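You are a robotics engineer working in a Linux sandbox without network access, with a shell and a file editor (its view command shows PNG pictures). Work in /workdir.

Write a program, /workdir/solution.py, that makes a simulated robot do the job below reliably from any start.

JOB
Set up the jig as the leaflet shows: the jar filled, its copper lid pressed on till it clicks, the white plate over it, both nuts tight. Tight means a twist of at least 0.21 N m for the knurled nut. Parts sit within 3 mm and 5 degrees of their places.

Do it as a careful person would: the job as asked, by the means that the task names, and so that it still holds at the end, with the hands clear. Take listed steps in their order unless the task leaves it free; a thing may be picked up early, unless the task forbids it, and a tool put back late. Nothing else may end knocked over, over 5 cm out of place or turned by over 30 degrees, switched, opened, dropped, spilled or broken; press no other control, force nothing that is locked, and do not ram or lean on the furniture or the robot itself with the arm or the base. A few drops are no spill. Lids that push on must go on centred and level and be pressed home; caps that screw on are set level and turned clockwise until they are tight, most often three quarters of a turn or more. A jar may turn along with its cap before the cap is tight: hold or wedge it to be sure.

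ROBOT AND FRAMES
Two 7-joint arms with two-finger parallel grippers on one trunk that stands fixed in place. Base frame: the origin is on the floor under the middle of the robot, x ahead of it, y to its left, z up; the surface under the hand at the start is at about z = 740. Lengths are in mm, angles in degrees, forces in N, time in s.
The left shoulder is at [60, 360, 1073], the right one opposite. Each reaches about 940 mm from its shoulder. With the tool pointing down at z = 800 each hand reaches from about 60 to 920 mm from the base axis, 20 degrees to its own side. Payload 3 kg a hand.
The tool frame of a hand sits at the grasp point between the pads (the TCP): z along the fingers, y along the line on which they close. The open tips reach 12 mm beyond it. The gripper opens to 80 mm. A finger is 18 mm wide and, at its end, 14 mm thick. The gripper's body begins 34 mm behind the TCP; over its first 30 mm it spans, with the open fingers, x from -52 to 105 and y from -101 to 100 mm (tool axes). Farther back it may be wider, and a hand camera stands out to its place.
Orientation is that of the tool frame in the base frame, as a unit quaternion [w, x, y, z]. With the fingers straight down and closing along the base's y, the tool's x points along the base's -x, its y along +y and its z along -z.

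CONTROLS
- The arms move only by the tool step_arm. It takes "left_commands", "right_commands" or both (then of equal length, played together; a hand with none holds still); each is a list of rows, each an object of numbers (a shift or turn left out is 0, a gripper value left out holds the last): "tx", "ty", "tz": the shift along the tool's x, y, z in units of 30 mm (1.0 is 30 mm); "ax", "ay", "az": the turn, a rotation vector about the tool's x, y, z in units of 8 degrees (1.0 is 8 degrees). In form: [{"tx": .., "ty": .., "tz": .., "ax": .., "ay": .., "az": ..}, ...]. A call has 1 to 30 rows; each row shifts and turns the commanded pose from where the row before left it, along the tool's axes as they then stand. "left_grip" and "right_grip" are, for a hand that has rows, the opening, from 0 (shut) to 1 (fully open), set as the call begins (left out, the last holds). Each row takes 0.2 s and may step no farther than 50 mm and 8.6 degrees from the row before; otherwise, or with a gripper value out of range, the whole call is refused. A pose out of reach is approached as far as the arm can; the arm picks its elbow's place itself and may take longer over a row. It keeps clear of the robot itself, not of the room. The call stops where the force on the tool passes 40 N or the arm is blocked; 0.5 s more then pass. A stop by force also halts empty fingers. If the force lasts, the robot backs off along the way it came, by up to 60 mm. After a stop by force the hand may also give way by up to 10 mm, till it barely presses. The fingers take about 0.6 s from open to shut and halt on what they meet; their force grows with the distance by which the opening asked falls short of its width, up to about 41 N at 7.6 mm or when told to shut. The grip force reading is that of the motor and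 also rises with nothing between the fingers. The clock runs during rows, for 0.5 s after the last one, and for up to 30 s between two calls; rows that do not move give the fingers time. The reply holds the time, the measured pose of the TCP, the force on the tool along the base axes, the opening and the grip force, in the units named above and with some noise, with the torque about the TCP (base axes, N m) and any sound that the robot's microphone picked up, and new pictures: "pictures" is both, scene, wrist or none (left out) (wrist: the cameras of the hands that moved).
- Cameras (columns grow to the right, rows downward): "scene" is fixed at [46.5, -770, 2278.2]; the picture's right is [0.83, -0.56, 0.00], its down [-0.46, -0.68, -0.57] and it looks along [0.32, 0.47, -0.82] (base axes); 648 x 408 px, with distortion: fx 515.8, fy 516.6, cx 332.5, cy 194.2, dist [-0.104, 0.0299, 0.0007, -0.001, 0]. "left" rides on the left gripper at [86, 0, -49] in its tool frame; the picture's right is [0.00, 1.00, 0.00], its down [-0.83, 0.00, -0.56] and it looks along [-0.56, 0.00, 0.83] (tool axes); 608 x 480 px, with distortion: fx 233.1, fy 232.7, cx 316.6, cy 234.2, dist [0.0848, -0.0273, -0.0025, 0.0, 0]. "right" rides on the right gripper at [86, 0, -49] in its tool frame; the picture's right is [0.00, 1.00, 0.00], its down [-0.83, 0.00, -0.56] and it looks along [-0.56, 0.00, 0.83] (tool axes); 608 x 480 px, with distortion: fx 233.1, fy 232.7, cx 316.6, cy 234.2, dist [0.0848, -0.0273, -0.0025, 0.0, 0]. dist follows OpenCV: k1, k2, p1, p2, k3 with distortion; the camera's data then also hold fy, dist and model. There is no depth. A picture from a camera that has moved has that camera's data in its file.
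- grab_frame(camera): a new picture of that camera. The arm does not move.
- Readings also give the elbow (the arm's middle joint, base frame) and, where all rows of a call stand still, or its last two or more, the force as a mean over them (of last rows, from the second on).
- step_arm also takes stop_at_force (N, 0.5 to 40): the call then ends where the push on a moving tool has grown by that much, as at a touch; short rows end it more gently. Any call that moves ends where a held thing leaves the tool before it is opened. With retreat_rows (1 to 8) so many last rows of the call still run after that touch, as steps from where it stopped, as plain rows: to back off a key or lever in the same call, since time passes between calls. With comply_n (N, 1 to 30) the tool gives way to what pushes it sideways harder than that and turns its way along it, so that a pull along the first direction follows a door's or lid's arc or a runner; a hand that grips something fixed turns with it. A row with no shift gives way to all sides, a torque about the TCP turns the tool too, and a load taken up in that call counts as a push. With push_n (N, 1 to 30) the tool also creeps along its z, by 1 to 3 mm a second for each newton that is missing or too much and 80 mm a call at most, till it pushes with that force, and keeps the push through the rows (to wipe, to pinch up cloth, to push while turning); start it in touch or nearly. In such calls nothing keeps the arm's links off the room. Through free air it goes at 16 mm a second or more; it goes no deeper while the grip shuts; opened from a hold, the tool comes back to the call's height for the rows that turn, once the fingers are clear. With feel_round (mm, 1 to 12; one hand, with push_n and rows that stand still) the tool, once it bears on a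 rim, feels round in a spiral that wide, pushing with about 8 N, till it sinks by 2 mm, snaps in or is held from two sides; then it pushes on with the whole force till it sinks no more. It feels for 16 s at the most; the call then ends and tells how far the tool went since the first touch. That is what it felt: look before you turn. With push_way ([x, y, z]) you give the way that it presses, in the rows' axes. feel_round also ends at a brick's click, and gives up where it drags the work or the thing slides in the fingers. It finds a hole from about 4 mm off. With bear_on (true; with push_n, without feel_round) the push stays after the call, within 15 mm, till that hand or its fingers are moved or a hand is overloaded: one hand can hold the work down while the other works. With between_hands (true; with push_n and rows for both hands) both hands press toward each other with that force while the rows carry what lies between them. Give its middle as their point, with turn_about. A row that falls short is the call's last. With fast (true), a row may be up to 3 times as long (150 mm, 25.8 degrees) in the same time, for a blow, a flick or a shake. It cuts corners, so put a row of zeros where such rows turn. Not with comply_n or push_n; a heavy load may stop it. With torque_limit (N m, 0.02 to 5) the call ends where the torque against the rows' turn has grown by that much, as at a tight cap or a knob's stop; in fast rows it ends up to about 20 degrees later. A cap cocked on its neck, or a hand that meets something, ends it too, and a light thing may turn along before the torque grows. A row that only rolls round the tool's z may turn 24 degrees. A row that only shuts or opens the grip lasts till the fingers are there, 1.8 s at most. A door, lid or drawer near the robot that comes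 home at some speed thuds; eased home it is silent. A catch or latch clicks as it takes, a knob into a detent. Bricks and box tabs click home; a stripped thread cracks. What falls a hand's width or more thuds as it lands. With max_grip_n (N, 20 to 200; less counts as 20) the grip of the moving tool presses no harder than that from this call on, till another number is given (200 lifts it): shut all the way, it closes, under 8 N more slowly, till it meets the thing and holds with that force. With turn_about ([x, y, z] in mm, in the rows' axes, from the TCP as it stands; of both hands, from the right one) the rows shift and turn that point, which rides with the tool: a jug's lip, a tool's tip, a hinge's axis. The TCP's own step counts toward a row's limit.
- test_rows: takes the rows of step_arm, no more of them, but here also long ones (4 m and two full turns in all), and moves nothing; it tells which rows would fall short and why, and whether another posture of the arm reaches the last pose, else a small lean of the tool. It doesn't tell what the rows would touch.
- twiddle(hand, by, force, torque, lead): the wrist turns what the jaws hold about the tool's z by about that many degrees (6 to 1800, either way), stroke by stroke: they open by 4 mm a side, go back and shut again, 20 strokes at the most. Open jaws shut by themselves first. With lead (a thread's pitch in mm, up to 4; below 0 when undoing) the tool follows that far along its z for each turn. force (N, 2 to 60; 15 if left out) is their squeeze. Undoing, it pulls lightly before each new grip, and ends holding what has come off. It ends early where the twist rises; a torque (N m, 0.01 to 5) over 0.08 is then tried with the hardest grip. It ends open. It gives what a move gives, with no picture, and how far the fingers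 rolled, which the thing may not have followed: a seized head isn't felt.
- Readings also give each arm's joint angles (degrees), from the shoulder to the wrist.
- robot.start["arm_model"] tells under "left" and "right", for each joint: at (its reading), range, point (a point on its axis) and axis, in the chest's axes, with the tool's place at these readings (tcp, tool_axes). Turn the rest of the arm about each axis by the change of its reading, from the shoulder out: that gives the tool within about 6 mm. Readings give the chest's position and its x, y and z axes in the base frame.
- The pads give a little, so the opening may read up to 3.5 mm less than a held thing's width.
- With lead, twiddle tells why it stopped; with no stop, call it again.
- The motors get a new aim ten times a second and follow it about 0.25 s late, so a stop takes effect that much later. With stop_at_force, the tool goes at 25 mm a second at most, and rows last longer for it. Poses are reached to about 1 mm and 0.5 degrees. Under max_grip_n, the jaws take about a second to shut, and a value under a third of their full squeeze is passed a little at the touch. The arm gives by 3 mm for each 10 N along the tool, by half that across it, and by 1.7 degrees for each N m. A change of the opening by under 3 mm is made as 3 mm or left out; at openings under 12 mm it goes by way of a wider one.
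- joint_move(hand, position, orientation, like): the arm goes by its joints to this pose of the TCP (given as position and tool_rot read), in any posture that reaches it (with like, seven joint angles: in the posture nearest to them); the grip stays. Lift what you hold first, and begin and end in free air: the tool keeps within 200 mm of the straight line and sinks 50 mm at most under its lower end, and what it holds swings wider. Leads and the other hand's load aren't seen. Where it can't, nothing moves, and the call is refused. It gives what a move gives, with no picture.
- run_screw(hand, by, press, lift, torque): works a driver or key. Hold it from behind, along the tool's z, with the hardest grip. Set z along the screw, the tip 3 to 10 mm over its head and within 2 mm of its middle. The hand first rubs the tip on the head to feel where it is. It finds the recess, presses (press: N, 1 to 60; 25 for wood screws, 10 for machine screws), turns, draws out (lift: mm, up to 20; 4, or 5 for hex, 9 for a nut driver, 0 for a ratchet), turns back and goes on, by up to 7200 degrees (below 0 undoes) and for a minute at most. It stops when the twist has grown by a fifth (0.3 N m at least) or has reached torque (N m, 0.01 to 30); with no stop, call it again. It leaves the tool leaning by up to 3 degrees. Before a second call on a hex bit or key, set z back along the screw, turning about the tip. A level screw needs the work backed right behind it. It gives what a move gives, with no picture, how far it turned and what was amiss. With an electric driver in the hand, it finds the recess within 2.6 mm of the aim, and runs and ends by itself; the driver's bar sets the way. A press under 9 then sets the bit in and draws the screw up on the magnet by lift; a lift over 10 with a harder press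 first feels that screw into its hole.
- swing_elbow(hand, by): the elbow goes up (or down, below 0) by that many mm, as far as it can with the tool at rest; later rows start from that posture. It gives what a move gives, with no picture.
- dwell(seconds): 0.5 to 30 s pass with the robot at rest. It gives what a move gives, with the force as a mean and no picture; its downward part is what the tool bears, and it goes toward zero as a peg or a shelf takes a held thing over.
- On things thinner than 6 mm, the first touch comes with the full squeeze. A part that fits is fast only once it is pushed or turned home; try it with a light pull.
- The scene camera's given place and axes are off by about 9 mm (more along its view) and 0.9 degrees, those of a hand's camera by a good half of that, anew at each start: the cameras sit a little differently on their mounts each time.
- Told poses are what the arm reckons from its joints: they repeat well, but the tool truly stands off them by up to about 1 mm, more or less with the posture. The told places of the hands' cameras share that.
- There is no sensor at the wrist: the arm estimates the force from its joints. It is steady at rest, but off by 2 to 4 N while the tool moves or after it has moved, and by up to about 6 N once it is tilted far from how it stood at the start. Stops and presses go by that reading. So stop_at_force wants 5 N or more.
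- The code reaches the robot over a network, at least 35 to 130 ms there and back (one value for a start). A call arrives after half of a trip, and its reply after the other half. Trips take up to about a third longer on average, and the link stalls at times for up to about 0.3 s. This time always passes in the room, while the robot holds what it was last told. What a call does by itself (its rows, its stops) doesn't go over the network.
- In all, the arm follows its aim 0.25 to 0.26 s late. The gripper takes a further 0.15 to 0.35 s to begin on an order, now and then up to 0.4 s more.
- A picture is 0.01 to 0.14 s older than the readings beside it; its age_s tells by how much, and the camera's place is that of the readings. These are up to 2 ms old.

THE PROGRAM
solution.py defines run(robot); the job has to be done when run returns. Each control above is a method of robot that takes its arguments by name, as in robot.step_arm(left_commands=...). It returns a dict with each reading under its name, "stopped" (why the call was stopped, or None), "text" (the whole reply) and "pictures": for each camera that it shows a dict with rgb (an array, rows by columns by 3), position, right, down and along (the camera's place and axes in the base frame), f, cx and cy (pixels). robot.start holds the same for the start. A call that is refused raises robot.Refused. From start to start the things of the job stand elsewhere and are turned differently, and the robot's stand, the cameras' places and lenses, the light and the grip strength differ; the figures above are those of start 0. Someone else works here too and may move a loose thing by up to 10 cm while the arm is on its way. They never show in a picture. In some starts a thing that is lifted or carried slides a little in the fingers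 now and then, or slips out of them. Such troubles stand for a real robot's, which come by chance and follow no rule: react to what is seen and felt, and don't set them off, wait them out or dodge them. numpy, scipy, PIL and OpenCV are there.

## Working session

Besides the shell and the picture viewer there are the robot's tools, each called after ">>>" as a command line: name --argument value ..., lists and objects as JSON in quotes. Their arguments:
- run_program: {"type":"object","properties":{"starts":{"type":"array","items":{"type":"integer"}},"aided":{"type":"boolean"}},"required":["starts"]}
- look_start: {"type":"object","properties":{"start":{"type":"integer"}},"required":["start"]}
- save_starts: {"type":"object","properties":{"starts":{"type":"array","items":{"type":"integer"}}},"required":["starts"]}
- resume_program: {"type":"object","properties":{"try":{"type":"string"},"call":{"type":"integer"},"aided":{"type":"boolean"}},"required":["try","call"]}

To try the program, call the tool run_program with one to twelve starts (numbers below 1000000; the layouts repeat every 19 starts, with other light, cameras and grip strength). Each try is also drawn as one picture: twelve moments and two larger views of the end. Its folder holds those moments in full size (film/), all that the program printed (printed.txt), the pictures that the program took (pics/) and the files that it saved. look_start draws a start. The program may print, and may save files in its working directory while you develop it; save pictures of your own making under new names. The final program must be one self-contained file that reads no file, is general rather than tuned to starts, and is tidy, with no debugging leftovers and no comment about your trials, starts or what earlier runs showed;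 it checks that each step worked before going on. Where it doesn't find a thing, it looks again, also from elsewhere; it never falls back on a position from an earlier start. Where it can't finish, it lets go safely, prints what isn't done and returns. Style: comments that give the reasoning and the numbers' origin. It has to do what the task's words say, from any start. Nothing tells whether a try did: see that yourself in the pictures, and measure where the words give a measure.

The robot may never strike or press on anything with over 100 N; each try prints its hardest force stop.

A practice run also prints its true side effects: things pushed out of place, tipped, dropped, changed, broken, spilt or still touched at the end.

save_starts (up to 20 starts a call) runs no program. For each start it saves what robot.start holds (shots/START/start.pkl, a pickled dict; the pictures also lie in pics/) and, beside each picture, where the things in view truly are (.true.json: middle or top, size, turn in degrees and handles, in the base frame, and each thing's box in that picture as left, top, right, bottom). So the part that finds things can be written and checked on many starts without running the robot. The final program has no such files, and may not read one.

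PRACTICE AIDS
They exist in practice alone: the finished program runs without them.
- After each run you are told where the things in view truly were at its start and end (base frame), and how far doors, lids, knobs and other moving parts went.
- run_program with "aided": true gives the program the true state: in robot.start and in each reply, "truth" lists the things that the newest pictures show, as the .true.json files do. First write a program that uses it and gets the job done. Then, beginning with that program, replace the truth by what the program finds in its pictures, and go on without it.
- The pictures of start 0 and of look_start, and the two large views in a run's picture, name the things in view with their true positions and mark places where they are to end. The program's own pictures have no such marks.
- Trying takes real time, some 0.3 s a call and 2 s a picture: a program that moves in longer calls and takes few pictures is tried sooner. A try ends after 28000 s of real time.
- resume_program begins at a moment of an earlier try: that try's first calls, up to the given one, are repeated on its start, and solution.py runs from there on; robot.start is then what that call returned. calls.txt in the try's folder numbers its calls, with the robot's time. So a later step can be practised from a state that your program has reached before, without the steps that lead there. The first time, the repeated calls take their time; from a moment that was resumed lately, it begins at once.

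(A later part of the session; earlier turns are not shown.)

```bash
cd /workdir; cat src/p1.py src/p2.py
```

```text
"""Set up the hold-down jig: ring, jar, three bundles, lid, spacers, plate, washers, nuts.

Lengths are in mm, angles in degrees, forces in N, all in the robot's base frame.
"""
import collections
import contextlib
import itertools

import cv2
import numpy as np
from scipy.ndimage import gaussian_filter1d, map_coordinates
from scipy.optimize import least_squares
from scipy.spatial import cKDTree
from scipy.spatial.transform import Rotation

# ---------------------------------------------------------------------------
# Sizes. The parts are the same at every start; they were measured with the
# calibrated hand cameras and with the jaws. Heights count from the floor.
# ---------------------------------------------------------------------------
TABLE = 740.0
BASE_HALF = (78.5, 125.5)       # the jig's black base, half sizes
BASE_TOP = TABLE + 12
DISC_RADIUS, DISC_TOP = 54.5, TABLE + 16
POST_Y, POST_RADIUS, SHOULDER = 95.0, 10.0, TABLE + 137.5
STUD_RADIUS, STUD_TOP = 4.0, TABLE + 196

# Each part's radius (of the plate, half its length) and height.
SIZE = {"ring": (67.0, 18.0), "jar": (54.5, 142.0), "bundle": (22.0, 110.0), "lid": (55.5, 14.0),
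        "spacer": (10.0, 25.0), "plate": (120.0, 10.0), "washer": (12.0, 8.0), "nut": (14.7, 17.0)}
RING_WALL, JAR_FLOOR, BUNDLE_WIDTH, NUT_COLLAR, HOLE_RADIUS = 11.2, 4.0, 43.0, (8.0, 7.0), 4.6
PLATE_HALF, REST_HALF, REST_HEIGHT = (120.0, 29.0), (72.0, 32.0), 14.0
LEAFLET_LENGTH, LABEL_ARC = 330.0, 81.5
REVERSIBLE = ("ring", "spacer", "plate", "washer")      # the same either way up

ORIGIN, UP = np.zeros(3), np.array([0.0, 0.0, 1.0])
CAMERA_IN_TOOL = np.array([86.0, 0.0, -49.0])


class Failed(Exception):
    """A step could not be done."""


# ---------------------------------------------------------------------------
# Geometry
# ---------------------------------------------------------------------------
def turn(vector):
    """Rotation matrix of a rotation vector in degrees."""
    return Rotation.from_rotvec(np.asarray(vector, float), degrees=True).as_matrix()


def spin(yaw):
    c, s = np.cos(np.radians(yaw)), np.sin(np.radians(yaw))
    return np.array([[c, -s, 0.0], [s, c, 0.0], [0.0, 0.0, 1.0]])


def heading(yaw):
    return np.array([np.cos(np.radians(yaw)), np.sin(np.radians(yaw)), 0.0])


def bearing(vector):
    return float(np.degrees(np.arctan2(vector[1], vector[0])))


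def frame_about(axis, yaw):
    """The frame with this z axis whose y axis is nearest to heading(yaw + 90)."""
    across = heading(yaw + 90)
    across = unit(across - (across @ axis) * axis)
    return np.array([np.cross(across, axis), across, axis]).T


def tool_axes(yaw, pitch=0.0, roll=0.0):
    """Fingers down. The camera looks along heading(yaw); pitch leans the fingers that way."""
    angles = np.stack(np.broadcast_arrays(yaw, -pitch, roll), -1)
    return Rotation.from_euler("ZYX", angles, degrees=True).as_matrix() * (-1, 1, -1)


def tool_angles(axes, near):
    """Yaw, pitch and roll of a tool frame; the yaw lies within half a turn of `near`."""
    yaw, lean, roll = Rotation.from_matrix(axes * (-1, 1, -1)).as_euler("ZYX", degrees=True)
    return np.array([near + wrap(yaw - near), -lean, roll])


def at(point, z):
    return np.array([point[0], point[1], z], float)


def apart(a, b):
    """Distance over the table."""
    return float(np.hypot(a[0] - b[0], a[1] - b[1]))


def unit(v):
    v = np.asarray(v, float)
    return v / (np.linalg.norm(v, axis=-1, keepdims=True) + 1e-9)


def wrap(angle, period=360.0):
    return (angle + period / 2) % period - period / 2


# An edge is three arrays: its points, its tangents and the directions to its outside.
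def line(a, b, outside, n):
    a, b = np.asarray(a, float), np.asarray(b, float)
    steps = (np.arange(n)[:, None] + 0.5) / n
    return a + steps * (b - a), np.tile(unit(b - a), (n, 1)), np.tile(unit(outside), (n, 1))


def circle(centre, radius, n, first=0.0, last=360.0, outward=1.0, upward=0.0):
    a = np.radians(first + (last - first) * (np.arange(n) + 0.5) / n)
    out = np.c_[np.cos(a), np.sin(a), 0 * a]
    return centre + radius * out, np.c_[-np.sin(a), np.cos(a), 0 * a], outward * out + upward * UP


def join(*edges):
    return tuple(np.vstack(part) for part in zip(*edges))


def tube(foot, radius, height):
    """Points about 5 mm apart on an upright tube."""
    ring = circle(foot, radius, int(max(8, 1.3 * radius)))[0]
    return np.vstack([ring + z * UP for z in np.linspace(0, height, int(height / 7) + 2)])


def block(foot, half, height, yaw):
    """Points about 5 mm apart on the top of a low block."""
    a, b = (np.linspace(-h, h, int(h / 2.5) + 1) for h in half)
    return (foot + height * UP + a[:, None, None] * heading(yaw) + b[:, None] * heading(yaw + 90)).reshape(-1, 3)


# ---------------------------------------------------------------------------
# Pictures
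# ---------------------------------------------------------------------------
class View:
    """One picture of a hand camera, with the camera's place corrected by its mount."""

    def __init__(self, picture, mount=np.zeros(6), opening=80.0):
        self.picture, self.opening = picture, opening
        self.told_place = np.array(picture["position"], float)
        told = np.array([picture["right"], picture["down"], picture["along"]], float).T
        self.told_axes = Rotation.from_matrix(told).as_matrix()
        self.focal = np.array([picture["f"], picture.get("fy", picture["f"])])
        self.centre = np.array([picture["cx"], picture["cy"]])
        self.dist = np.array(picture.get("dist", np.zeros(5)), float)
        self.grey = picture["rgb"].mean(2, dtype=np.float32)
        self.maps = {}
        self.set_mount(mount)

    def set_mount(self, mount):
        """mount: the shift (mm) and the turn (degrees) of the camera, in its own axes."""
        self.place = self.told_place + self.told_axes @ mount[:3]
        self.axes = self.told_axes @ turn(mount[3:])
        self.mount, self.fingers = mount, None

    def project(self, points):
        c = (np.asarray(points, float) - self.place) @ self.axes
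        depth = np.maximum(c[..., 2], 1.0)
        x, y = c[..., 0] / depth, c[..., 1] / depth
        k1, k2, p1, p2, k3 = self.dist
        r2 = np.minimum(x * x + y * y, 3.2)     # the lens model folds back beyond the corners
        gain = 1 + r2 * (k1 + r2 * (k2 + r2 * k3))
        u = x * gain + 2 * p1 * x * y + p2 * (r2 + 2 * x * x)
        v = y * gain + p1 * (r2 + 2 * y * y) + 2 * p2 * x * y
        return np.stack([u, v], -1) * self.focal + self.centre

    def rays(self, pixels):
        lens = np.array([[self.focal[0], 0, self.centre[0]],
                         [0, self.focal[1], self.centre[1]], [0, 0, 1]])
        flat = cv2.undistortPointsIter(np.asarray(pixels, float).reshape(-1, 1, 2), lens,
                                       self.dist, None, None, (3, 30, 1e-6)).reshape(-1, 2)
        return unit(np.c_[flat, np.ones(len(flat))] @ self.axes.T)

    def inside(self, pixels, margin=4):
        rows, columns = self.grey.shape
        u, v = pixels[..., 0], pixels[..., 1]
        return (u > margin) & (v > margin) & (u < columns - 1 - margin) & (v < rows - 1 - margin)

    def hidden(self, pixels):
        """Which pixels the hand's own fingers fill."""
        if self.fingers is None:
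            self.fingers = np.zeros(self.grey.shape, np.uint8)
            own = in_tool_frame(self.picture, self.picture["rgb"][:1, :1], self.mount)
            for side, boxes in itertools.product((1, -1), FINGER_OUTLINE):
                corners = [(x, side * (self.opening / 2 + y), z) for (z, inner, outer) in boxes
                           for x in (-11.5, 11.5) for y in (inner, outer)]
                cv2.fillConvexPoly(self.fingers, cv2.convexHull(own.project(corners).astype(np.int32)), 1)
            self.fingers[-25:] = 1      # the edge of the gripper's body
        rows, columns = self.grey.shape
        return self.fingers[np.clip(pixels[..., 1], 0, rows - 1).astype(int),
                            np.clip(pixels[..., 0], 0, columns - 1).astype(int)] > 0


# A finger's tip and its slanting root: (tool z, inner and outer side past half the opening).
FINGER_OUTLINE = (((10, -1, 15), (-8, -1, 15)), ((-7, 5, 18), (-30, 12, 34)), ((-28, 12, 34), (-45, 12, 50)))


def sample(image, pixels):
    return map_coordinates(image, [pixels[..., 1], pixels[..., 0]], order=1, mode="nearest")


def normals(view, edge):
    """Where an edge falls in the picture, and its outward normals there."""
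    points, tangents, outsides = edge
    pixels = view.project(points)
    t = unit(view.project(points + 0.2 * tangents) - pixels)
    n = np.c_[-t[:, 1], t[:, 0]]
    n *= np.sign(np.sum(n * (view.project(points + 0.2 * outsides) - pixels), 1))[:, None]
    return pixels, n


def find_edge(view, image, edge, sign, reach):
    """Search across an edge for the steepest step within `reach` pixels.

    sign is +1 where the image rises toward the outside, -1 where it falls, 0 for either.
    Gives the places found, the normals and the steepness (per pixel; 0 where there is none).
    """
    pixels, n = normals(view, edge)
    t = np.c_[n[:, 1], -n[:, 0]]
    s = np.arange(-reach - 2, reach + 2.01, 0.5)
    grid = (pixels[:, None, None] + s[None, :, None, None] * n[:, None, None]
            + np.array([-1.0, 0.0, 1.0])[None, None, :, None] * t[:, None, None])
    slope = 2 * gaussian_filter1d(sample(image, grid).mean(2), 1.4, axis=1, order=1, mode="nearest")
    slope = slope * sign if sign else np.abs(slope)
    k = np.argmax(slope[:, 4:-4], 1) + 4
    i = np.arange(len(k))
    before, peak, after = slope[i, k - 1], slope[i, k], slope[i, k + 1]
    between = np.clip(0.25 * (before - after) / np.minimum(before - 2 * peak + after, -1e-9), -0.5, 0.5)
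    valid = (peak >= before) & (peak >= after) & view.inside(pixels)
    return pixels + (s[k] + between)[:, None] * n, n, peak * valid


def misfit(view, edge, found):
    """How far (pixels) the places found lie outside the edge."""
    return np.sum((found[0] - view.project(edge[0])) * found[1], 1)


def top_view(view, image, grid, z):
    """The picture as seen from straight above on the plane at height z, and where it is valid."""
    pixels = view.project(np.dstack([grid, np.full(grid.shape[:2], z)])).astype(np.float32)
    return cv2.remap(image, pixels[..., 0], pixels[..., 1], cv2.INTER_LINEAR), pixels


def table_grid(x_range, y_range, step):
    return np.dstack(np.meshgrid(np.arange(*x_range, step), np.arange(*y_range, step), indexing="ij"))


def kernel_grid(half, step):
    n = int(half / step)
    return table_grid((-n * step, n * step + 1e-6), (-n * step, n * step + 1e-6), step)


# ---------------------------------------------------------------------------
# The jig, and how each camera sits on its mount
# ---------------------------------------------------------------------------
WORK_X, WORK_Y = (440.0, 1100.0), (-700.0, 700.0)    # all that the arms can reach on the table


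class Jig:
    def __init__(self, x, y, yaw, rise=0.0):
        self.centre, self.yaw, self.rise = np.array([x, y, 0.0]), yaw, rise
        self.front, self.side = -heading(yaw), heading(yaw + 90)

    def post(self, side):
        """side is +1 for the left post and -1 for the right one."""
        return self.centre + side * POST_Y * self.side

    def edges(self, eye):
        """The steps between black and pale that show the jig from `eye`, with their signs."""
        edges = []
        # The base's top edges are rounded; their outline runs about 2 mm under its top.
        middle = at(self.centre, BASE_TOP - 2 + self.rise)
        for out, along, (a, b) in ((self.front, self.side, BASE_HALF), (self.side, self.front, BASE_HALF[::-1])):
            for sign in (1, -1):
                m = middle + sign * a * out
                edges.append((line(m - (b - 8) * along, m + (b - 8) * along, sign * out, 24), 1,
                              (eye - m) @ (sign * out) < -10))
        far = np.degrees(np.arctan2(*(self.centre - eye)[1::-1]))
        edges.append((circle(at(self.centre, DISC_TOP + self.rise), DISC_RADIUS, 40, far - 110, far + 110), -1, True))
        return edges


def spot_jig(view):
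    """The jig's rough place from one picture: a dark oblong with a pale disc in its middle."""
    step = 4.0
    grid, k = table_grid(WORK_X, WORK_Y, step), kernel_grid(150, step)
    flat, pixels = top_view(view, np.log(view.grey + 10), grid, BASE_TOP)
    seen = view.inside(pixels)
    flat = np.where(seen, flat, np.median(flat[seen])).astype(np.float32)
    best = (0.0, None)
    for yaw in range(-45, 46, 3):
        x, y = k @ heading(yaw)[:2], k @ heading(yaw + 90)[:2]
        black = (abs(x) < BASE_HALF[0]) & (abs(y) < BASE_HALF[1]) & (np.hypot(x, y) > DISC_RADIUS)
        score = cv2.matchTemplate(flat, 1 - black.astype(np.float32), cv2.TM_CCOEFF_NORMED)
        i, j = np.unravel_index(np.argmax(score), score.shape)
        if score[i, j] > best[0]:
            best = (score[i, j], Jig(*grid[i + len(k) // 2, j + len(k) // 2], yaw))
    return best


def pad_edges(opening=80.0):
    """Outline of the two black pads in the tool frame, as the hand's own camera sees it."""
    edges = []
    for side in (1, -1):
        def p(x, y, z):
            return np.array([x, side * (opening / 2 + y), z])
        edges += [line(p(10, 2, 8), p(10, 6.5, 8), [0, 0, 1], 10),
                  line(p(10.2, 8.22, 6), p(10.8, 8.12, -5), [0, side, 0], 14),
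                  line(p(7, 7.45, -7), p(-5, 7.45, -7), [0, side, 0], 10),
                  line(p(-7, 1.5, -7), p(-7, 6, -7), [-1, 0, 0], 8)]
    return join(*edges)


def in_tool_frame(picture, rgb, mount=np.zeros(6)):
    """The same camera, but placed in the tool frame (the axes that the task gives)."""
    sin, cos = 0.5625, 0.8268
    return View(dict(picture, rgb=rgb, position=CAMERA_IN_TOOL, right=[0, 1, 0],
                     down=[-cos, 0, -sin], along=[-sin, 0, cos]), mount)


def calibrate(pictures):
    """Find a camera's mount, and the jig, from pictures of the jig taken all round it.

    The pads (10 cm from the lens) mostly tell the camera's shift, the jig (30 cm) its turn.
    Gives the mount, the jig, and the share of the edges that fit within a pixel.
    """
    # Only the fingers stay put from picture to picture, so the median shows them alone.
    own = in_tool_frame(pictures[0], np.median([p["rgb"] for p in pictures], 0))
    pads = pad_edges()
    soft = cv2.GaussianBlur(np.log(own.grey + 10), (0, 0), 1.5)
    _, n = normals(own, pads)
    # The mount is off by some 5 mm, more along the view: try shifts to three times that.
    shifts = np.array(list(itertools.product(np.arange(-14, 14.1), np.arange(-14, 14.1), np.arange(-20, 21, 2))))
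    pixels = own.project(pads[0] - (shifts @ own.axes.T)[:, None])
    contrast = np.minimum(sample(soft, pixels + 2.5 * n) - sample(soft, pixels - 2.5 * n), 0.6).mean(1)
    mount = np.r_[shifts[np.argmax(contrast)], 0, 0, 0]

    views = [View(p, mount) for p in pictures]
    spots = sorted((spot_jig(v) for v in views), key=lambda s: -s[0])[:3]
    x = np.r_[mount, np.median([[*j.centre[:2], j.yaw] for _, j in spots], 0), 0, 0, np.zeros(3 * len(views))]

    def unpack(x):
        own.set_mount(x[:6])
        for view, slip in zip(views, x[11:].reshape(-1, 3)):
            view.set_mount(x[:6])
            view.place = view.place + slip
        jig = Jig(*x[6:10])
        return [(own, pads, 1, True)] + [(v, *e) for v in views for e in jig.edges(v.told_place)]

    for reach in (7, 4, 2, 2):
        found = [find_edge(v, v.grey, edge, sign, reach) for v, edge, sign, _ in unpack(x)]
        used = [(f[2] > 4) & m[3] for f, m in zip(found, unpack(x))]

        def errors(x):
            # x[10]: blur and gamma move every edge toward the dark side by the same few tenths of a pixel.
            return np.concatenate([(misfit(v, edge, f) - sign * x[10])[ok]
                                   for (v, edge, sign, _), f, ok in zip(unpack(x), found, used)])

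        def residuals(x):
            e, scale = errors(x), reach / 5
            # Each told pose is off by a few tenths of a mm; edge points on one line err together.
            return np.r_[np.sign(e) * scale * np.sqrt(np.log1p((e / scale) ** 2)), 1.5 * x[11:], 0.3 * x[9]]

        x = least_squares(residuals, x, max_nfev=8).x
    wanted = sum(len(f[2]) * m[3] for f, m in zip(found, unpack(x)))
    return x[:6], Jig(*x[6:10]), np.sum(np.abs(errors(x)) < 1) / wanted
```

```bash
cd /workdir; cat src/p3.py
```

```text
# ---------------------------------------------------------------------------
# Finding the parts
# ---------------------------------------------------------------------------
COLOUR = {"ring": "blue", "jar": "copper", "lid": "copper", "bundle": "purple", "spacer": "dark",
          "washer": "dark", "nut": "brass", "plate": "white"}


def skin(kind):
    """Points on a part in its own frame, for keeping clear of it."""
    radius, height = SIZE[kind]
    if kind == "plate":
        return np.vstack([block(ORIGIN, PLATE_HALF, z, 0) for z in (0, height)])
    if kind == "nut":
        collar = NUT_COLLAR[1]
        return np.vstack([tube(collar * UP, radius, height - collar), tube(ORIGIN, NUT_COLLAR[0], height)])
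    radii = {"jar": (radius, radius - 2), "ring": (radius, radius - RING_WALL)}
    return np.vstack([tube(ORIGIN, r, height) for r in radii.get(kind, np.arange(radius, 0, -8))])


SKIN = {kind: skin(kind) for kind in SIZE}


class Part:
    """The middle of a part's foot and its axes: z is its own up, x the plate's long way or the jar's label."""

    def __init__(self, kind, foot, axes=np.eye(3)):
        self.kind, self.foot, self.axes = kind, np.array(foot, float), axes
        self.radius, self.height = SIZE[kind]
        self.axis, self.yaw = axes[:, 2], bearing(axes[:, 0])
        self.middle = self.foot + self.axis * self.height / 2
        self.tilt = float(np.degrees(np.arccos(np.clip(self.axis[2], -1, 1))))

    def __str__(self):
        return f"{self.kind} at ({self.middle[0]:.0f}, {self.middle[1]:.0f})"

    @classmethod
    def about(cls, kind, middle, axes):
        return cls(kind, middle - axes[:, 2] * SIZE[kind][1] / 2, axes)

    def reversed(self):
        return Part.about(self.kind, self.middle, self.axes * (1, -1, -1))

    def raised(self, z):
        """The part moved up, if need be, so that none of it is under this height."""
        return Part(self.kind, self.foot + max(z - self.surface()[:, 2].min(), 0) * UP, self.axes)

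    def surface(self):
        return self.foot + SKIN[self.kind] @ self.axes.T

    def covers(self, points, margin=0.0):
        """Which points lie over or under the part."""
        flat = np.asarray(points, float)[..., :2]
        if self.kind != "plate" and self.tilt < 10:
            return np.linalg.norm(flat - self.middle[:2], axis=-1) < self.radius + margin
        return cKDTree(self.surface()[:, :2]).query(flat, distance_upper_bound=margin + 4)[0] < np.inf


def colour_map(view, name):
    """How much of a colour each pixel shows, about 0 for none and 1 for a part of that colour.

    Light and colour cast differ, so colours are taken relative to the grey table. Then the logs
    of red/green and blue/green are: ring -0.5, 0.3; lid 0.47, -0.18; jar floor 0.31, -0.16;
    nut 0.17, -0.5; bundle 0.25, 0.5. The log of brightness is -0.9 for black parts and 0.34
    for the plate.
    """
    if name not in view.maps:
        rgb = view.picture["rgb"].astype(np.float32)
        flat, pixels = top_view(view, rgb, table_grid((530, 930), (-500, 560), 8.0), TABLE)
        table = flat[view.inside(pixels) & ~view.hidden(pixels)]
        if len(table) < 100:
            table = rgb[:300:4, ::4].reshape(-1, 3)
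        # Most of what is darker than the table's upper third is shadow or jig.
        low, high = np.percentile(table.sum(1), (50, 80))
        grey = np.median(table[(table.sum(1) >= low) & (table.sum(1) <= high)], 0)
        r, g, b = cv2.split(cv2.GaussianBlur(rgb, (0, 0), 0.7) / grey.astype(np.float32) + 0.08)
        u, v, bright = np.log(r / g), np.log(b / g), (r + g + b) / 3.24
        neutral = np.clip(2 - np.hypot(u, v) / 0.13, 0, 1)
        image = {"blue": -u / 0.45,
                 "purple": np.minimum(u / 0.15, v / 0.35),
                 "copper": np.minimum.reduce([u / 0.28, (0.06 - v) / 0.15, (u + 0.6 * v) / 0.15]),
                 "brass": np.minimum((-v - u) / 0.3, -v / 0.4),
                 "dark": (0.9 - bright) / 0.45 * neutral,
                 "white": (bright - 1) / 0.3 * neutral,
                 "solid": (0.9 - bright) / 0.45 + np.clip(v, 0, None),
                 "glint": cv2.GaussianBlur(cv2.dilate(np.clip((bright - cv2.medianBlur(bright, 5)) / 0.05, 0, 1), None), (0, 0), 2),
                 "bright": bright}[name]
        # Clipped, so that shading within a part, or within its background, makes no edges.
        view.maps[name] = image if name == "bright" else np.clip(image, -0.1, 1.2)
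    return view.maps[name]


def mean_top_view(views, name, grid, z):
    """The mean over the views: only what truly lies at height z comes out at full strength."""
    total, weight = np.zeros(grid.shape[:2], np.float32), np.full(grid.shape[:2], 1e-3, np.float32)
    for view in views:
        flat, pixels = top_view(view, np.clip(colour_map(view, name), 0, 1), grid, z)
        drop = view.place[2] - z
        steep = drop / np.sqrt(drop ** 2 + np.sum((grid - view.place[:2]) ** 2, -1))
        w = (view.inside(pixels) & ~view.hidden(pixels)) * steep ** 2
        total += w * flat
        weight += w
    return total / weight * (weight > 0.15)


def band_mean(image, step, inner, outer, mask=None):
    """The mean of an image between two radii round each of its cells."""
    r = np.linalg.norm(kernel_grid(outer, step), axis=-1)
    k = ((r >= inner) & (r <= outer)).astype(np.float32)
    mask = np.ones_like(image) if mask is None else mask.astype(np.float32)
    return cv2.filter2D(image * mask, -1, k) / np.maximum(cv2.filter2D(mask, -1, k), 0.3 * k.sum())


def peaks(score, grid, least, spacing, most=6):
    score, found = score.copy(), []
    while len(found) < most and score.max() > least:
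        i = np.unravel_index(np.argmax(score), score.shape)
        found.append((float(score[i]), grid[i]))
        score[np.linalg.norm(grid - grid[i], axis=-1) < spacing] = -1
    return found


def silhouette(radius, low, high, eye):
    """The outline of a cylinder round the z axis: an arc of each end, and its two sides."""
    near = bearing(eye)
    spread = np.degrees(np.arccos(min(radius / max(np.hypot(*eye[:2]), 1e-3), 0.999)))
    arcs = {False: (near - spread, near + spread), True: (near + spread, near + 360 - spread)}
    n = int(np.clip(radius, 14, 40))
    sides = [line(radius * out + low * UP, radius * out + high * UP, out, int(np.clip((high - low) / 4, 2, 10)))
             for out in (heading(near - spread), heading(near + spread))]
    return (circle(high * UP, radius, n, *arcs[bool(eye[2] > high)], upward=1),
            circle(low * UP, radius, n, *arcs[bool(eye[2] < low)], upward=-1), join(*sides))


def outline(kind, eye):
    """The edges that show a part, each with the colour that ends there. All is in the part's own frame."""
    (radius, height), colour, near = SIZE[kind], COLOUR[kind], bearing(eye)
    facing, hidden = (height, 0.0) if eye[2] > height / 2 else (0.0, height)    # its two ends
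    if kind == "plate":
        edges = []
        for s in (1, -1):
            edges.append(circle(np.array([s * POST_Y, 0, facing]), HOLE_RADIUS, 24, outward=-1))
            for yaw, (a, b) in ((0, PLATE_HALF), (90, PLATE_HALF[::-1])):
                m, way = facing * UP + s * a * heading(yaw), (b - 6) * heading(yaw + 90)
                edges.append(line(m - way, m + way, s * heading(yaw), int(b / 4)))
        return [(join(*edges), "bright")]
    if kind == "jar":       # clear, but for its copper floor and the glint along its rim
        rim = circle(height * UP, radius + 0.3, 50), circle(height * UP, radius - 2.3, 50, outward=-1)
        return [(circle(JAR_FLOOR * UP, radius - 1.5, 40), colour), (join(*rim), "bright")]
    if kind == "lid":       # its flange hides its wall
        return [(circle((height - 1) * UP, radius - 0.5, 70), colour)]
    if kind == "bundle":    # loose wrappers of radius 19.5 on both sides of a white band from 42 to 64 mm
        spread = np.degrees(np.arccos(min(radius / max(np.hypot(*eye[:2]), 1e-3), 0.999)))
        band = [circle(z * UP, radius, 22, near - spread, near + spread, 0, way) for z, way in ((42, -1), (64, 1))]
        return [(join(*(silhouette(19.5, z, z + 24, eye)[2] for z in (14, 72))), "solid"), (join(*band), "bright")]
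    if kind == "nut":       # the knurled head hides most of the collar; its far end looks smaller, being in shade
        ends = [silhouette(radius - 0.4 - (z == hidden), NUT_COLLAR[1], height - 0.5, eye) for z in (height, 0.0)]
        edges = [(join(ends[0][0], ends[1][1], ends[facing == 0][2]), colour)]
        if abs(eye[2] - facing) > 0.3 * np.linalg.norm(eye):
            edges.append((circle(facing * UP, STUD_RADIUS + 0.2, 20, outward=-1), "bright"))
        return edges
    edges = silhouette(radius, 0, height, eye)
    if kind == "ring":
        edges += (circle(facing * UP, radius - RING_WALL, 30, near - 80, near + 80, outward=-1),
                  circle(hidden * UP, radius - RING_WALL, 30, near + 100, near + 260, outward=-1))
    return [(join(*edges), colour)]


def fit_part(part, views, reach=5.0, z_doubt=0.7, tilt_doubt=0.01):
    """Lay a part's outline on the views. Gives the part as fitted and the share of its outline seen.

    reach is how far (mm) it may lie from where it is thought to be, z_doubt the doubt in its height.
    """
    def posed(x):
        return Part.about(part.kind, part.middle + x[:3], part.axes @ turn(x[3:6]))

    def placed(edge, guess):
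        return guess.foot + edge[0] @ guess.axes.T, edge[1] @ guess.axes.T, edge[2] @ guess.axes.T

    # x: the shift, the turn about the part's own axes, and the blur that moves all edges out or in alike
    x = np.zeros(7)
    doubts = np.array([30, 30, z_doubt / 2, tilt_doubt / 2, tilt_doubt / 2, 20 if part.kind == "plate" else 0.01, 0.3])
    for mm in (reach, reach / 2, 1.0, 1.0):
        guess, matches, seen = posed(x), [], 0
        for view in views:
            pixels = np.clip(mm * view.focal[0] / np.linalg.norm(view.place - guess.middle), 1.5, 14)
            for edge, colour in outline(part.kind, (view.place - guess.foot) @ guess.axes):
                found = find_edge(view, colour_map(view, colour), placed(edge, guess), -1, pixels)
                clear = view.inside(found[0]) & ~view.hidden(found[0])
                matches.append((view, edge, found, clear & (found[2] > (0.02 if part.kind == "jar" else 0.045))))
                seen += clear.sum()

        def errors(x):
            guess = posed(x)
            return np.concatenate([(misfit(v, placed(edge, guess), f) - x[6])[ok] for v, edge, f, ok in matches])

        def residuals(x):
            e, scale = errors(x), max(mm / 3, 0.6)
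            return np.r_[np.sign(e) * scale * np.sqrt(np.log1p((e / scale) ** 2)), x / doubts]

        x = least_squares(residuals, x, max_nfev=6).x
    return posed(x), np.sum(np.abs(errors(x)) < 1.2) / max(seen, 20)


class Leaflet:
    """The leaflet's board, found as the plane of printed features behind the jig."""

    def __init__(self, views, jig):
        sift, matcher = cv2.SIFT_create(contrastThreshold=0.02), cv2.BFMatcher()
        features, points = [], []
        for view in views:
            keys, looks = sift.detectAndCompute(np.clip(150 * colour_map(view, "bright"), 0, 255).astype(np.uint8), None)
            if len(keys) > 1:
                features.append((view.place, view.rays([k.pt for k in keys]), looks))
        for (p, rays_p, looks_p), (q, rays_q, looks_q) in itertools.combinations(features, 2):
            for best, second in matcher.knnMatch(looks_p, looks_q, k=2):
                a, b = rays_p[best.queryIdx], rays_q[best.trainIdx]
                if best.distance < 0.75 * second.distance and a @ b < 0.985:    # 10 degrees of parallax
                    s, t = np.linalg.lstsq(np.c_[a, -b], q - p, rcond=None)[0]
                    if s > 0 and np.linalg.norm(p + s * a - q - t * b) < 4:
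                        points.append(p + s * a)
        points = np.array(points).reshape(-1, 3)
        points = points[(points[:, 2] > TABLE + 10) & (points[:, 0] > jig.centre[0]) & (points[:, 0] < 1300)]
        self.points, inliers = np.zeros((0, 3)), []
        rng = np.random.default_rng(0)
        for _ in range(300 * (len(points) >= 30)):
            a, b, c = points[rng.choice(len(points), 3, replace=False)]
            normal = unit(np.cross(b - a, c - a))
            near = points[abs((points - a) @ normal) < 5]
            if np.hypot(*normal[:2]) > 0.6 and len(near) > len(inliers):
                inliers = near
        if len(inliers) < 30:
            return
        middle = inliers.mean(0)
        normal = np.linalg.svd(inliers - middle, full_matrices=False)[2][2]
        level = unit(np.cross(UP, normal))
        rise = np.cross(normal, level)
        # The outermost print lies up to 30 mm inside the board's edges.
        s0, s1 = np.percentile((inliers - middle) @ level, (1, 99)) + (-35, 35)
        foot = middle - rise * (middle[2] - TABLE) / rise[2]
        self.points = np.array([foot + s * level + t * rise for s in np.arange(s0, s1 + 5, 8)
                                for t in np.arange(0, LEAFLET_LENGTH, 8)])

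    def covers(self, points):
        if not len(self.points):
            return np.zeros(points.shape[:-1], bool)
        return cKDTree(self.points[:, :2]).query(points[..., :2], distance_upper_bound=8)[0] < 8


def spot_parts(views, kind, area, free, ground=None):
    """Likely places of one kind of part, best first, with scores of 0 to 1.

    It stands on the table, or, with ground(points), lies anyhow on whatever is there.
    """
    step = 2.0
    grid = table_grid(*area, step)
    free, name, (radius, height) = free(grid), COLOUR[kind], SIZE[kind]
    floor = ground(grid) if ground else np.full(grid.shape[:2], TABLE)

    def level(height):
        return mean_top_view(views, name, grid, floor + height)

    if kind == "plate":
        flat, k, best = level(REST_HEIGHT + height), kernel_grid(140, step), []
        for yaw in range(0, 180, 3):
            beyond = np.max(abs(k @ spin(yaw)[:2, :2]) - PLATE_HALF, -1)
            inner, outer = beyond < 0, (beyond > 3) & (beyond < 14)
            score = cv2.filter2D(flat, -1, (inner / inner.sum() - outer / outer.sum()).astype(np.float32))
            best += [(s, Part(kind, at(p, TABLE + REST_HEIGHT), spin(yaw))) for s, p in peaks(score * free, grid, 0.2, 100, 1)]
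        return sorted(best, key=lambda b: -b[0])[:1]
    if kind == "ring":
        flat = level(12)
        score = band_mean(flat, step, radius - 10, radius - 1) - band_mean(flat, step, 0, radius - 22)
    elif kind == "bundle":      # standing, it is purple above and below its white band
        score = np.sqrt(np.prod([np.maximum(band_mean(level(h), step, 0, radius - 3), 0) for h in (22, 88)], 0))
        if ground:
            score = np.maximum(score, 2 * band_mean(level(radius) ** 2, step, 0, 45))
    else:
        flat = level({"jar": JAR_FLOOR, "spacer": 12}.get(kind, height / 2))
        score = band_mean(flat * (free | (ground is None)), step, 0, radius - 1) - band_mean(flat, step, radius + 8, radius + 16, free)
    return [(s, Part(kind, at(p, ground(p[None])[0] if ground else TABLE))) for s, p in peaks(score * free, grid, 0.15, 1.7 * radius)]


def views_of(point, views, most=5):
    """The nearest of the views that show a point."""
    shown = [v for v in views if v.inside(v.project(point), 10) and not v.hidden(v.project(point))]
    return sorted(shown, key=lambda v: np.linalg.norm(v.place - point))[:most]


# Least colour score, and least share of the outline seen, for a find to count. True parts
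# reach about 1.5 times these; shadows, bolts and print stay under them.
ENOUGH = {"ring": (0.5, 0.45), "jar": (0.3, 0.35), "lid": (0.5, 0.4), "bundle": (0.35, 0.4),
          "plate": (0.45, 0.45), "nut": (0.5, 0.5), "spacer": (0.45, 0.55), "washer": (0.45, 0.65)}
ALIKE = (("ring",), ("lid", "jar"), ("plate",), ("bundle",), ("nut",), ("spacer", "washer"))


def find_parts(views, taken, wanted):
    """The parts that stand on the table. taken(grid) masks what is known; wanted counts each kind."""
    found = []

    def free(grid):
        return ~np.any([taken(grid)] + [p.covers(grid, 1) for p in found], 0)

    for kinds in ALIKE:
        fits = []
        for kind in kinds:      # kinds of one colour compete for a place by their outlines
            for score, guess in spot_parts(views, kind, (WORK_X, WORK_Y), free):
                near = views_of(guess.foot, views)
                if score > ENOUGH[kind][0] and len(near) >= 2:
                    part, share = fit_part(guess, near, 7)
                    if share > ENOUGH[kind][1] and free(part.middle[None])[0]:
                        fits.append((share + score / 4, part))
        claimed = []
        for _, part in sorted(fits, key=lambda f: -f[0]):
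            if not any(p.covers(part.middle, 5) for p in claimed):
                claimed.append(part)
                if sum(p.kind == part.kind for p in found) < wanted[part.kind]:
                    found.append(part)
    return found


def marks(kind):
    """Points, in a part's own frame, just inside the edges of what shows its colour."""
    radius, height = SIZE[kind]
    if kind == "plate":
        return np.array([(x, y, z) for x in np.linspace(-117, 117, 14) for y in (-26, 26) for z in (2, 8)])
    circles = {"ring": [(r, z) for r in (radius - 2, radius - RING_WALL + 2) for z in (2, height - 2)],
               "jar": [(radius - 5, JAR_FLOOR), (radius - 20, JAR_FLOOR)],
               "lid": [(radius - 3, height - 1.5), (radius - 8, 2)],
               "bundle": [(15, z) for z in (12, 38, 72, 98)],
               "nut": [(radius - 1.2, NUT_COLLAR[1] + 1.2), (radius - 1.2, height - 1.2), (NUT_COLLAR[0] - 1, 1)]}
    circles = circles.get(kind, [(radius - 1.2, 1.2), (radius - 1.2, height - 1.2)])
    return np.vstack([circle(z * UP, r, 16)[0] for r, z in circles])


def colour_at(part, view):
    """How much of its colour shows at a part's place; None if the view does not hold it all."""
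    pixels = view.project(part.foot + marks(part.kind) @ part.axes.T)
    if not np.all(view.inside(pixels) & ~view.hidden(pixels)):
        return None
    colour = "solid" if COLOUR[part.kind] == "dark" else COLOUR[part.kind]
    return np.mean(np.clip(sample(colour_map(view, colour), pixels), 0, 1))


def with_label(jar, views):
    """The empty jar with its x axis toward its label, found by the purple stripe from 85 to 97 mm over its foot."""
    angles = np.arange(0, 360, 1.0)
    total, weight = np.zeros(len(angles)), np.full(len(angles), 1e-3)
    for view, z in itertools.product(views, (87, 95)):
        points, _, out = (e @ jar.axes.T for e in circle(z * UP, jar.radius, len(angles), -0.5, 359.5))
        pixels = view.project(jar.foot + points)
        facing = np.abs(np.sum(unit(view.place - jar.foot - points) * out, 1)) * (view.inside(pixels) & ~view.hidden(pixels))
        total += facing * np.clip(sample(colour_map(view, "purple"), pixels), 0, 1)
        weight += facing
    purple = np.minimum(total / weight, 0.5) - 0.25
    fit = gaussian_filter1d([np.sum(purple[abs(wrap(angles - a)) <= LABEL_ARC / 2]) for a in angles], 3, mode="wrap")
    return Part("jar", jar.foot, jar.axes @ spin(angles[np.argmax(fit)]))


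def label_skew(jar, view):
    """How far the label of the filled jar is off its x axis, or None if it does not show.

    The bundles are purple too, so this goes by the two edges of the label's white part, seen from the front.
    """
    angles = np.arange(-70, 70.1, 0.5)
    wall = jar.foot + np.array([jar.radius * heading(jar.yaw + a) for a in angles]) + np.arange(40, 80, 2)[:, None, None] * UP
    slope = gaussian_filter1d(sample(colour_map(view, "bright"), view.project(wall)).mean(0), 2, order=1)
    edges = slope[:-int(2 * LABEL_ARC)] - slope[int(2 * LABEL_ARC):]
    return angles[np.argmax(edges)] + LABEL_ARC / 2 if edges.max() > 0.025 else None


def bundles_in(jar, views):
    """The bundles that stand in a jar. They hide each other, so they are told by tops that are purple from all sides."""
    step, floor = 1.0, jar.foot[2] + JAR_FLOOR
    grid = table_grid(*[(c - 55, c + 55) for c in jar.foot[:2]], step)
    tops = np.min([band_mean(top_view(v, np.clip(colour_map(v, "purple"), 0, 1), grid, floor + 95)[0], step, 0, 20) for v in views], 0)
    spots = peaks(tops * jar.covers(grid, -18), grid, 0.35, BUNDLE_WIDTH - 6, 3)    # a top scores about 0.6
    return [fit_part(Part("bundle", at(spot, floor)), views, 4, 0.3)[0] for _, spot in spots]


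def stripes(middles, axes, views):
    """How well bundles at these poses show their stripes: purple up to 13 mm, from 22 to 42 and from 76 to 100."""
    z, total = np.arange(1.5, 110, 3), 0
    purple = np.searchsorted((13, 22, 42, 76, 100), z) % 2 == 0
    weights = np.where(purple, 1 / purple.sum(), -1 / (~purple).sum())
    for view in views:
        side = unit(np.cross(axes, view.place - middles))
        for angle in (-0.6, 0, 0.6):        # three lines along the side that faces the camera
            out = 18 * (np.cos(angle) * np.cross(side, axes) + np.sin(angle) * side)
            pixels = view.project((middles + out)[:, None] + (z[:, None] - 55) * axes[:, None])
            total = total + np.clip(sample(colour_map(view, "purple"), pixels), 0, 1) * view.inside(pixels) @ weights
    return total / (3 * len(views))


# The tilts at which each part can rest on a flat top. A nut also rests on the edges of its head and collar.
RESTS = {"ring": (0,), "jar": (0, 90), "bundle": (0, 90), "lid": (0, 180), "spacer": (0, 90),
         "plate": (0,), "washer": (0, 90), "nut": (0, 43, 90, 180)}


def under_middle(kind, tilt):
    """How far a part's lowest point lies under its middle."""
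    return -((SKIN[kind] - SIZE[kind][1] / 2 * UP) @ turn([0, tilt, 0])[2]).min()


def at_rest(part, ground):
    """The part laid flat on the ground(points), if it was measured to be nearly so."""
    tilt = min(RESTS[part.kind], key=lambda t: abs(t - part.tilt))
    rested = Part.about(part.kind, at(part.middle, ground(part.middle[None])[0] + under_middle(part.kind, tilt)),
                        turn(unit(np.cross(UP, part.axis)) * (tilt - part.tilt)) @ part.axes)
    return rested if np.abs(rested.surface() - part.surface())[:, 2].max() < (8 if part.kind == "bundle" else 4) else part


def any_pose(guess, views, ground):
    """Fit a part that may have fallen. Gives a score, the part, and the shares of its colour and outline that show.

    Random guesses climb toward the pose that has most of its marks on the part's colour: one swarm
    for each way of resting on the ground(points), and a free one for a part that leans on something.
    """
    kind, rng, n = guess.kind, np.random.default_rng(0), 240 if guess.kind == "jar" else 60
    points, size = marks(kind) - guess.height / 2 * UP, np.hypot(guess.radius, guess.height / 2)
    lever = guess.height / 2 - JAR_FLOOR if kind == "jar" else 0    # the jar is swung about its floor, where its colour is

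    def unpack(x):      # x: the place, the way of the tilt, the tilt, and the plate's yaw
        axes = Rotation.from_euler("ZYZ", np.c_[x[:, 3:5], x[:, 5] - x[:, 3]], degrees=True).as_matrix()
        return x[:, :3] + lever * axes[:, :, 2], axes

    def colour(x):
        middles, axes = unpack(x)

        def showing(name, points):
            placed, total, count = middles[:, None] + points @ axes.transpose(0, 2, 1), 0, 1e-3
            for view in views:
                pixels = view.project(placed)
                seen = view.inside(pixels) & ~view.hidden(pixels)
                total, count = total + np.sum(np.clip(sample(colour_map(view, name), pixels), 0, 1) * seen, 1), count + seen.sum(1)
            return total / np.maximum(count, 1.5 * len(points))

        shown = showing(COLOUR[kind], points)
        if kind == "bundle":    # they tell which end is which, unless it stands
            shown += 0.5 * stripes(middles, axes[:, :, 2], views) * (abs(axes[:, 2, 2]) < 0.7)
        if kind == "jar":       # the floor tells its place but hardly its tilt: that takes the glint of the rim
            shown += (0.6 * showing("glint", circle(guess.height / 2 * UP, guess.radius - 1, 30)[0])
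                      - 0.6 * showing("copper", circle(-lever * UP, guess.radius + 4, 16)[0]))
        return shown - 0.05 * np.maximum(TABLE - (middles[:, 2, None] + axes[:, 2] @ points.T).min(1), 0)

    fits = []
    for tilt in (*RESTS[kind], None):
        free = tilt is None
        x = np.c_[guess.middle - lever * UP + rng.normal(0, size / 3, (n, 3)), rng.uniform(0, (360, 180, 360), (n, 3))]
        if free and guess.radius > 50:      # wide parts only lean a little
            x[:, 4] = rng.choice(RESTS[kind] if kind == "lid" else [0], n) + rng.normal(0, 12, n)
        if not free:
            x[:, 4], depth = tilt, under_middle(kind, tilt) - lever * np.cos(np.radians(tilt))
        x[:, 5] *= kind == "plate"
        score, steps = np.full(n, -np.inf), np.array([size / 3] * 2 + [free * size / 3, 40, free * 20, 40 * (kind == "plate")])
        for scale in np.geomspace(1, 0.02, 90 if free else 40):
            tries = x + scale * steps * rng.normal(size=x.shape) * (rng.random(x.shape) < 0.6)
            if not free:
                tries[:, 2] = ground(tries) + depth
            new = colour(tries)
            x[new > score], score = tries[new > score], np.maximum(new, score)
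            order = np.argsort(score)
            x[order[:3]], score[order[:3]] = x[order[-3:]], score[order[-3:]]
        middles, axes = unpack(x[[np.argmax(score)]])
        reach = 7 if size > 50 and abs(axes[0, 2, 2]) > 0.9 else 3      # a longer one would take one stripe for the next
        part = Part.about(kind, middles[0], axes[0])
        # A wide part with one end up on something nearly fits as lying flat: from there, let it loose too.
        for loose in sorted({free, free or guess.radius > 50}):
            part, share = fit_part(part, views, reach, *((6, 12) if loose else (1, 3 if tilt % 180 else 0.01)))
            # A wrong way of resting can match the outline too, but only by floating or sinking.
            afloat = 2 if loose else max(abs(part.middle[2] - middles[0, 2]) - 1, 0)
            if part.tilt > (135 if kind == "bundle" else 100) and kind in REVERSIBLE + ("bundle",):
                part = part.reversed()
            fits.append((share + score.max() - 0.06 * afloat, part, score.max(), share))
    any_pose.dbg = fits
    score, part, colour, share = max(fits, key=lambda f: f[0])
    return score, at_rest(part, ground), colour, share
```

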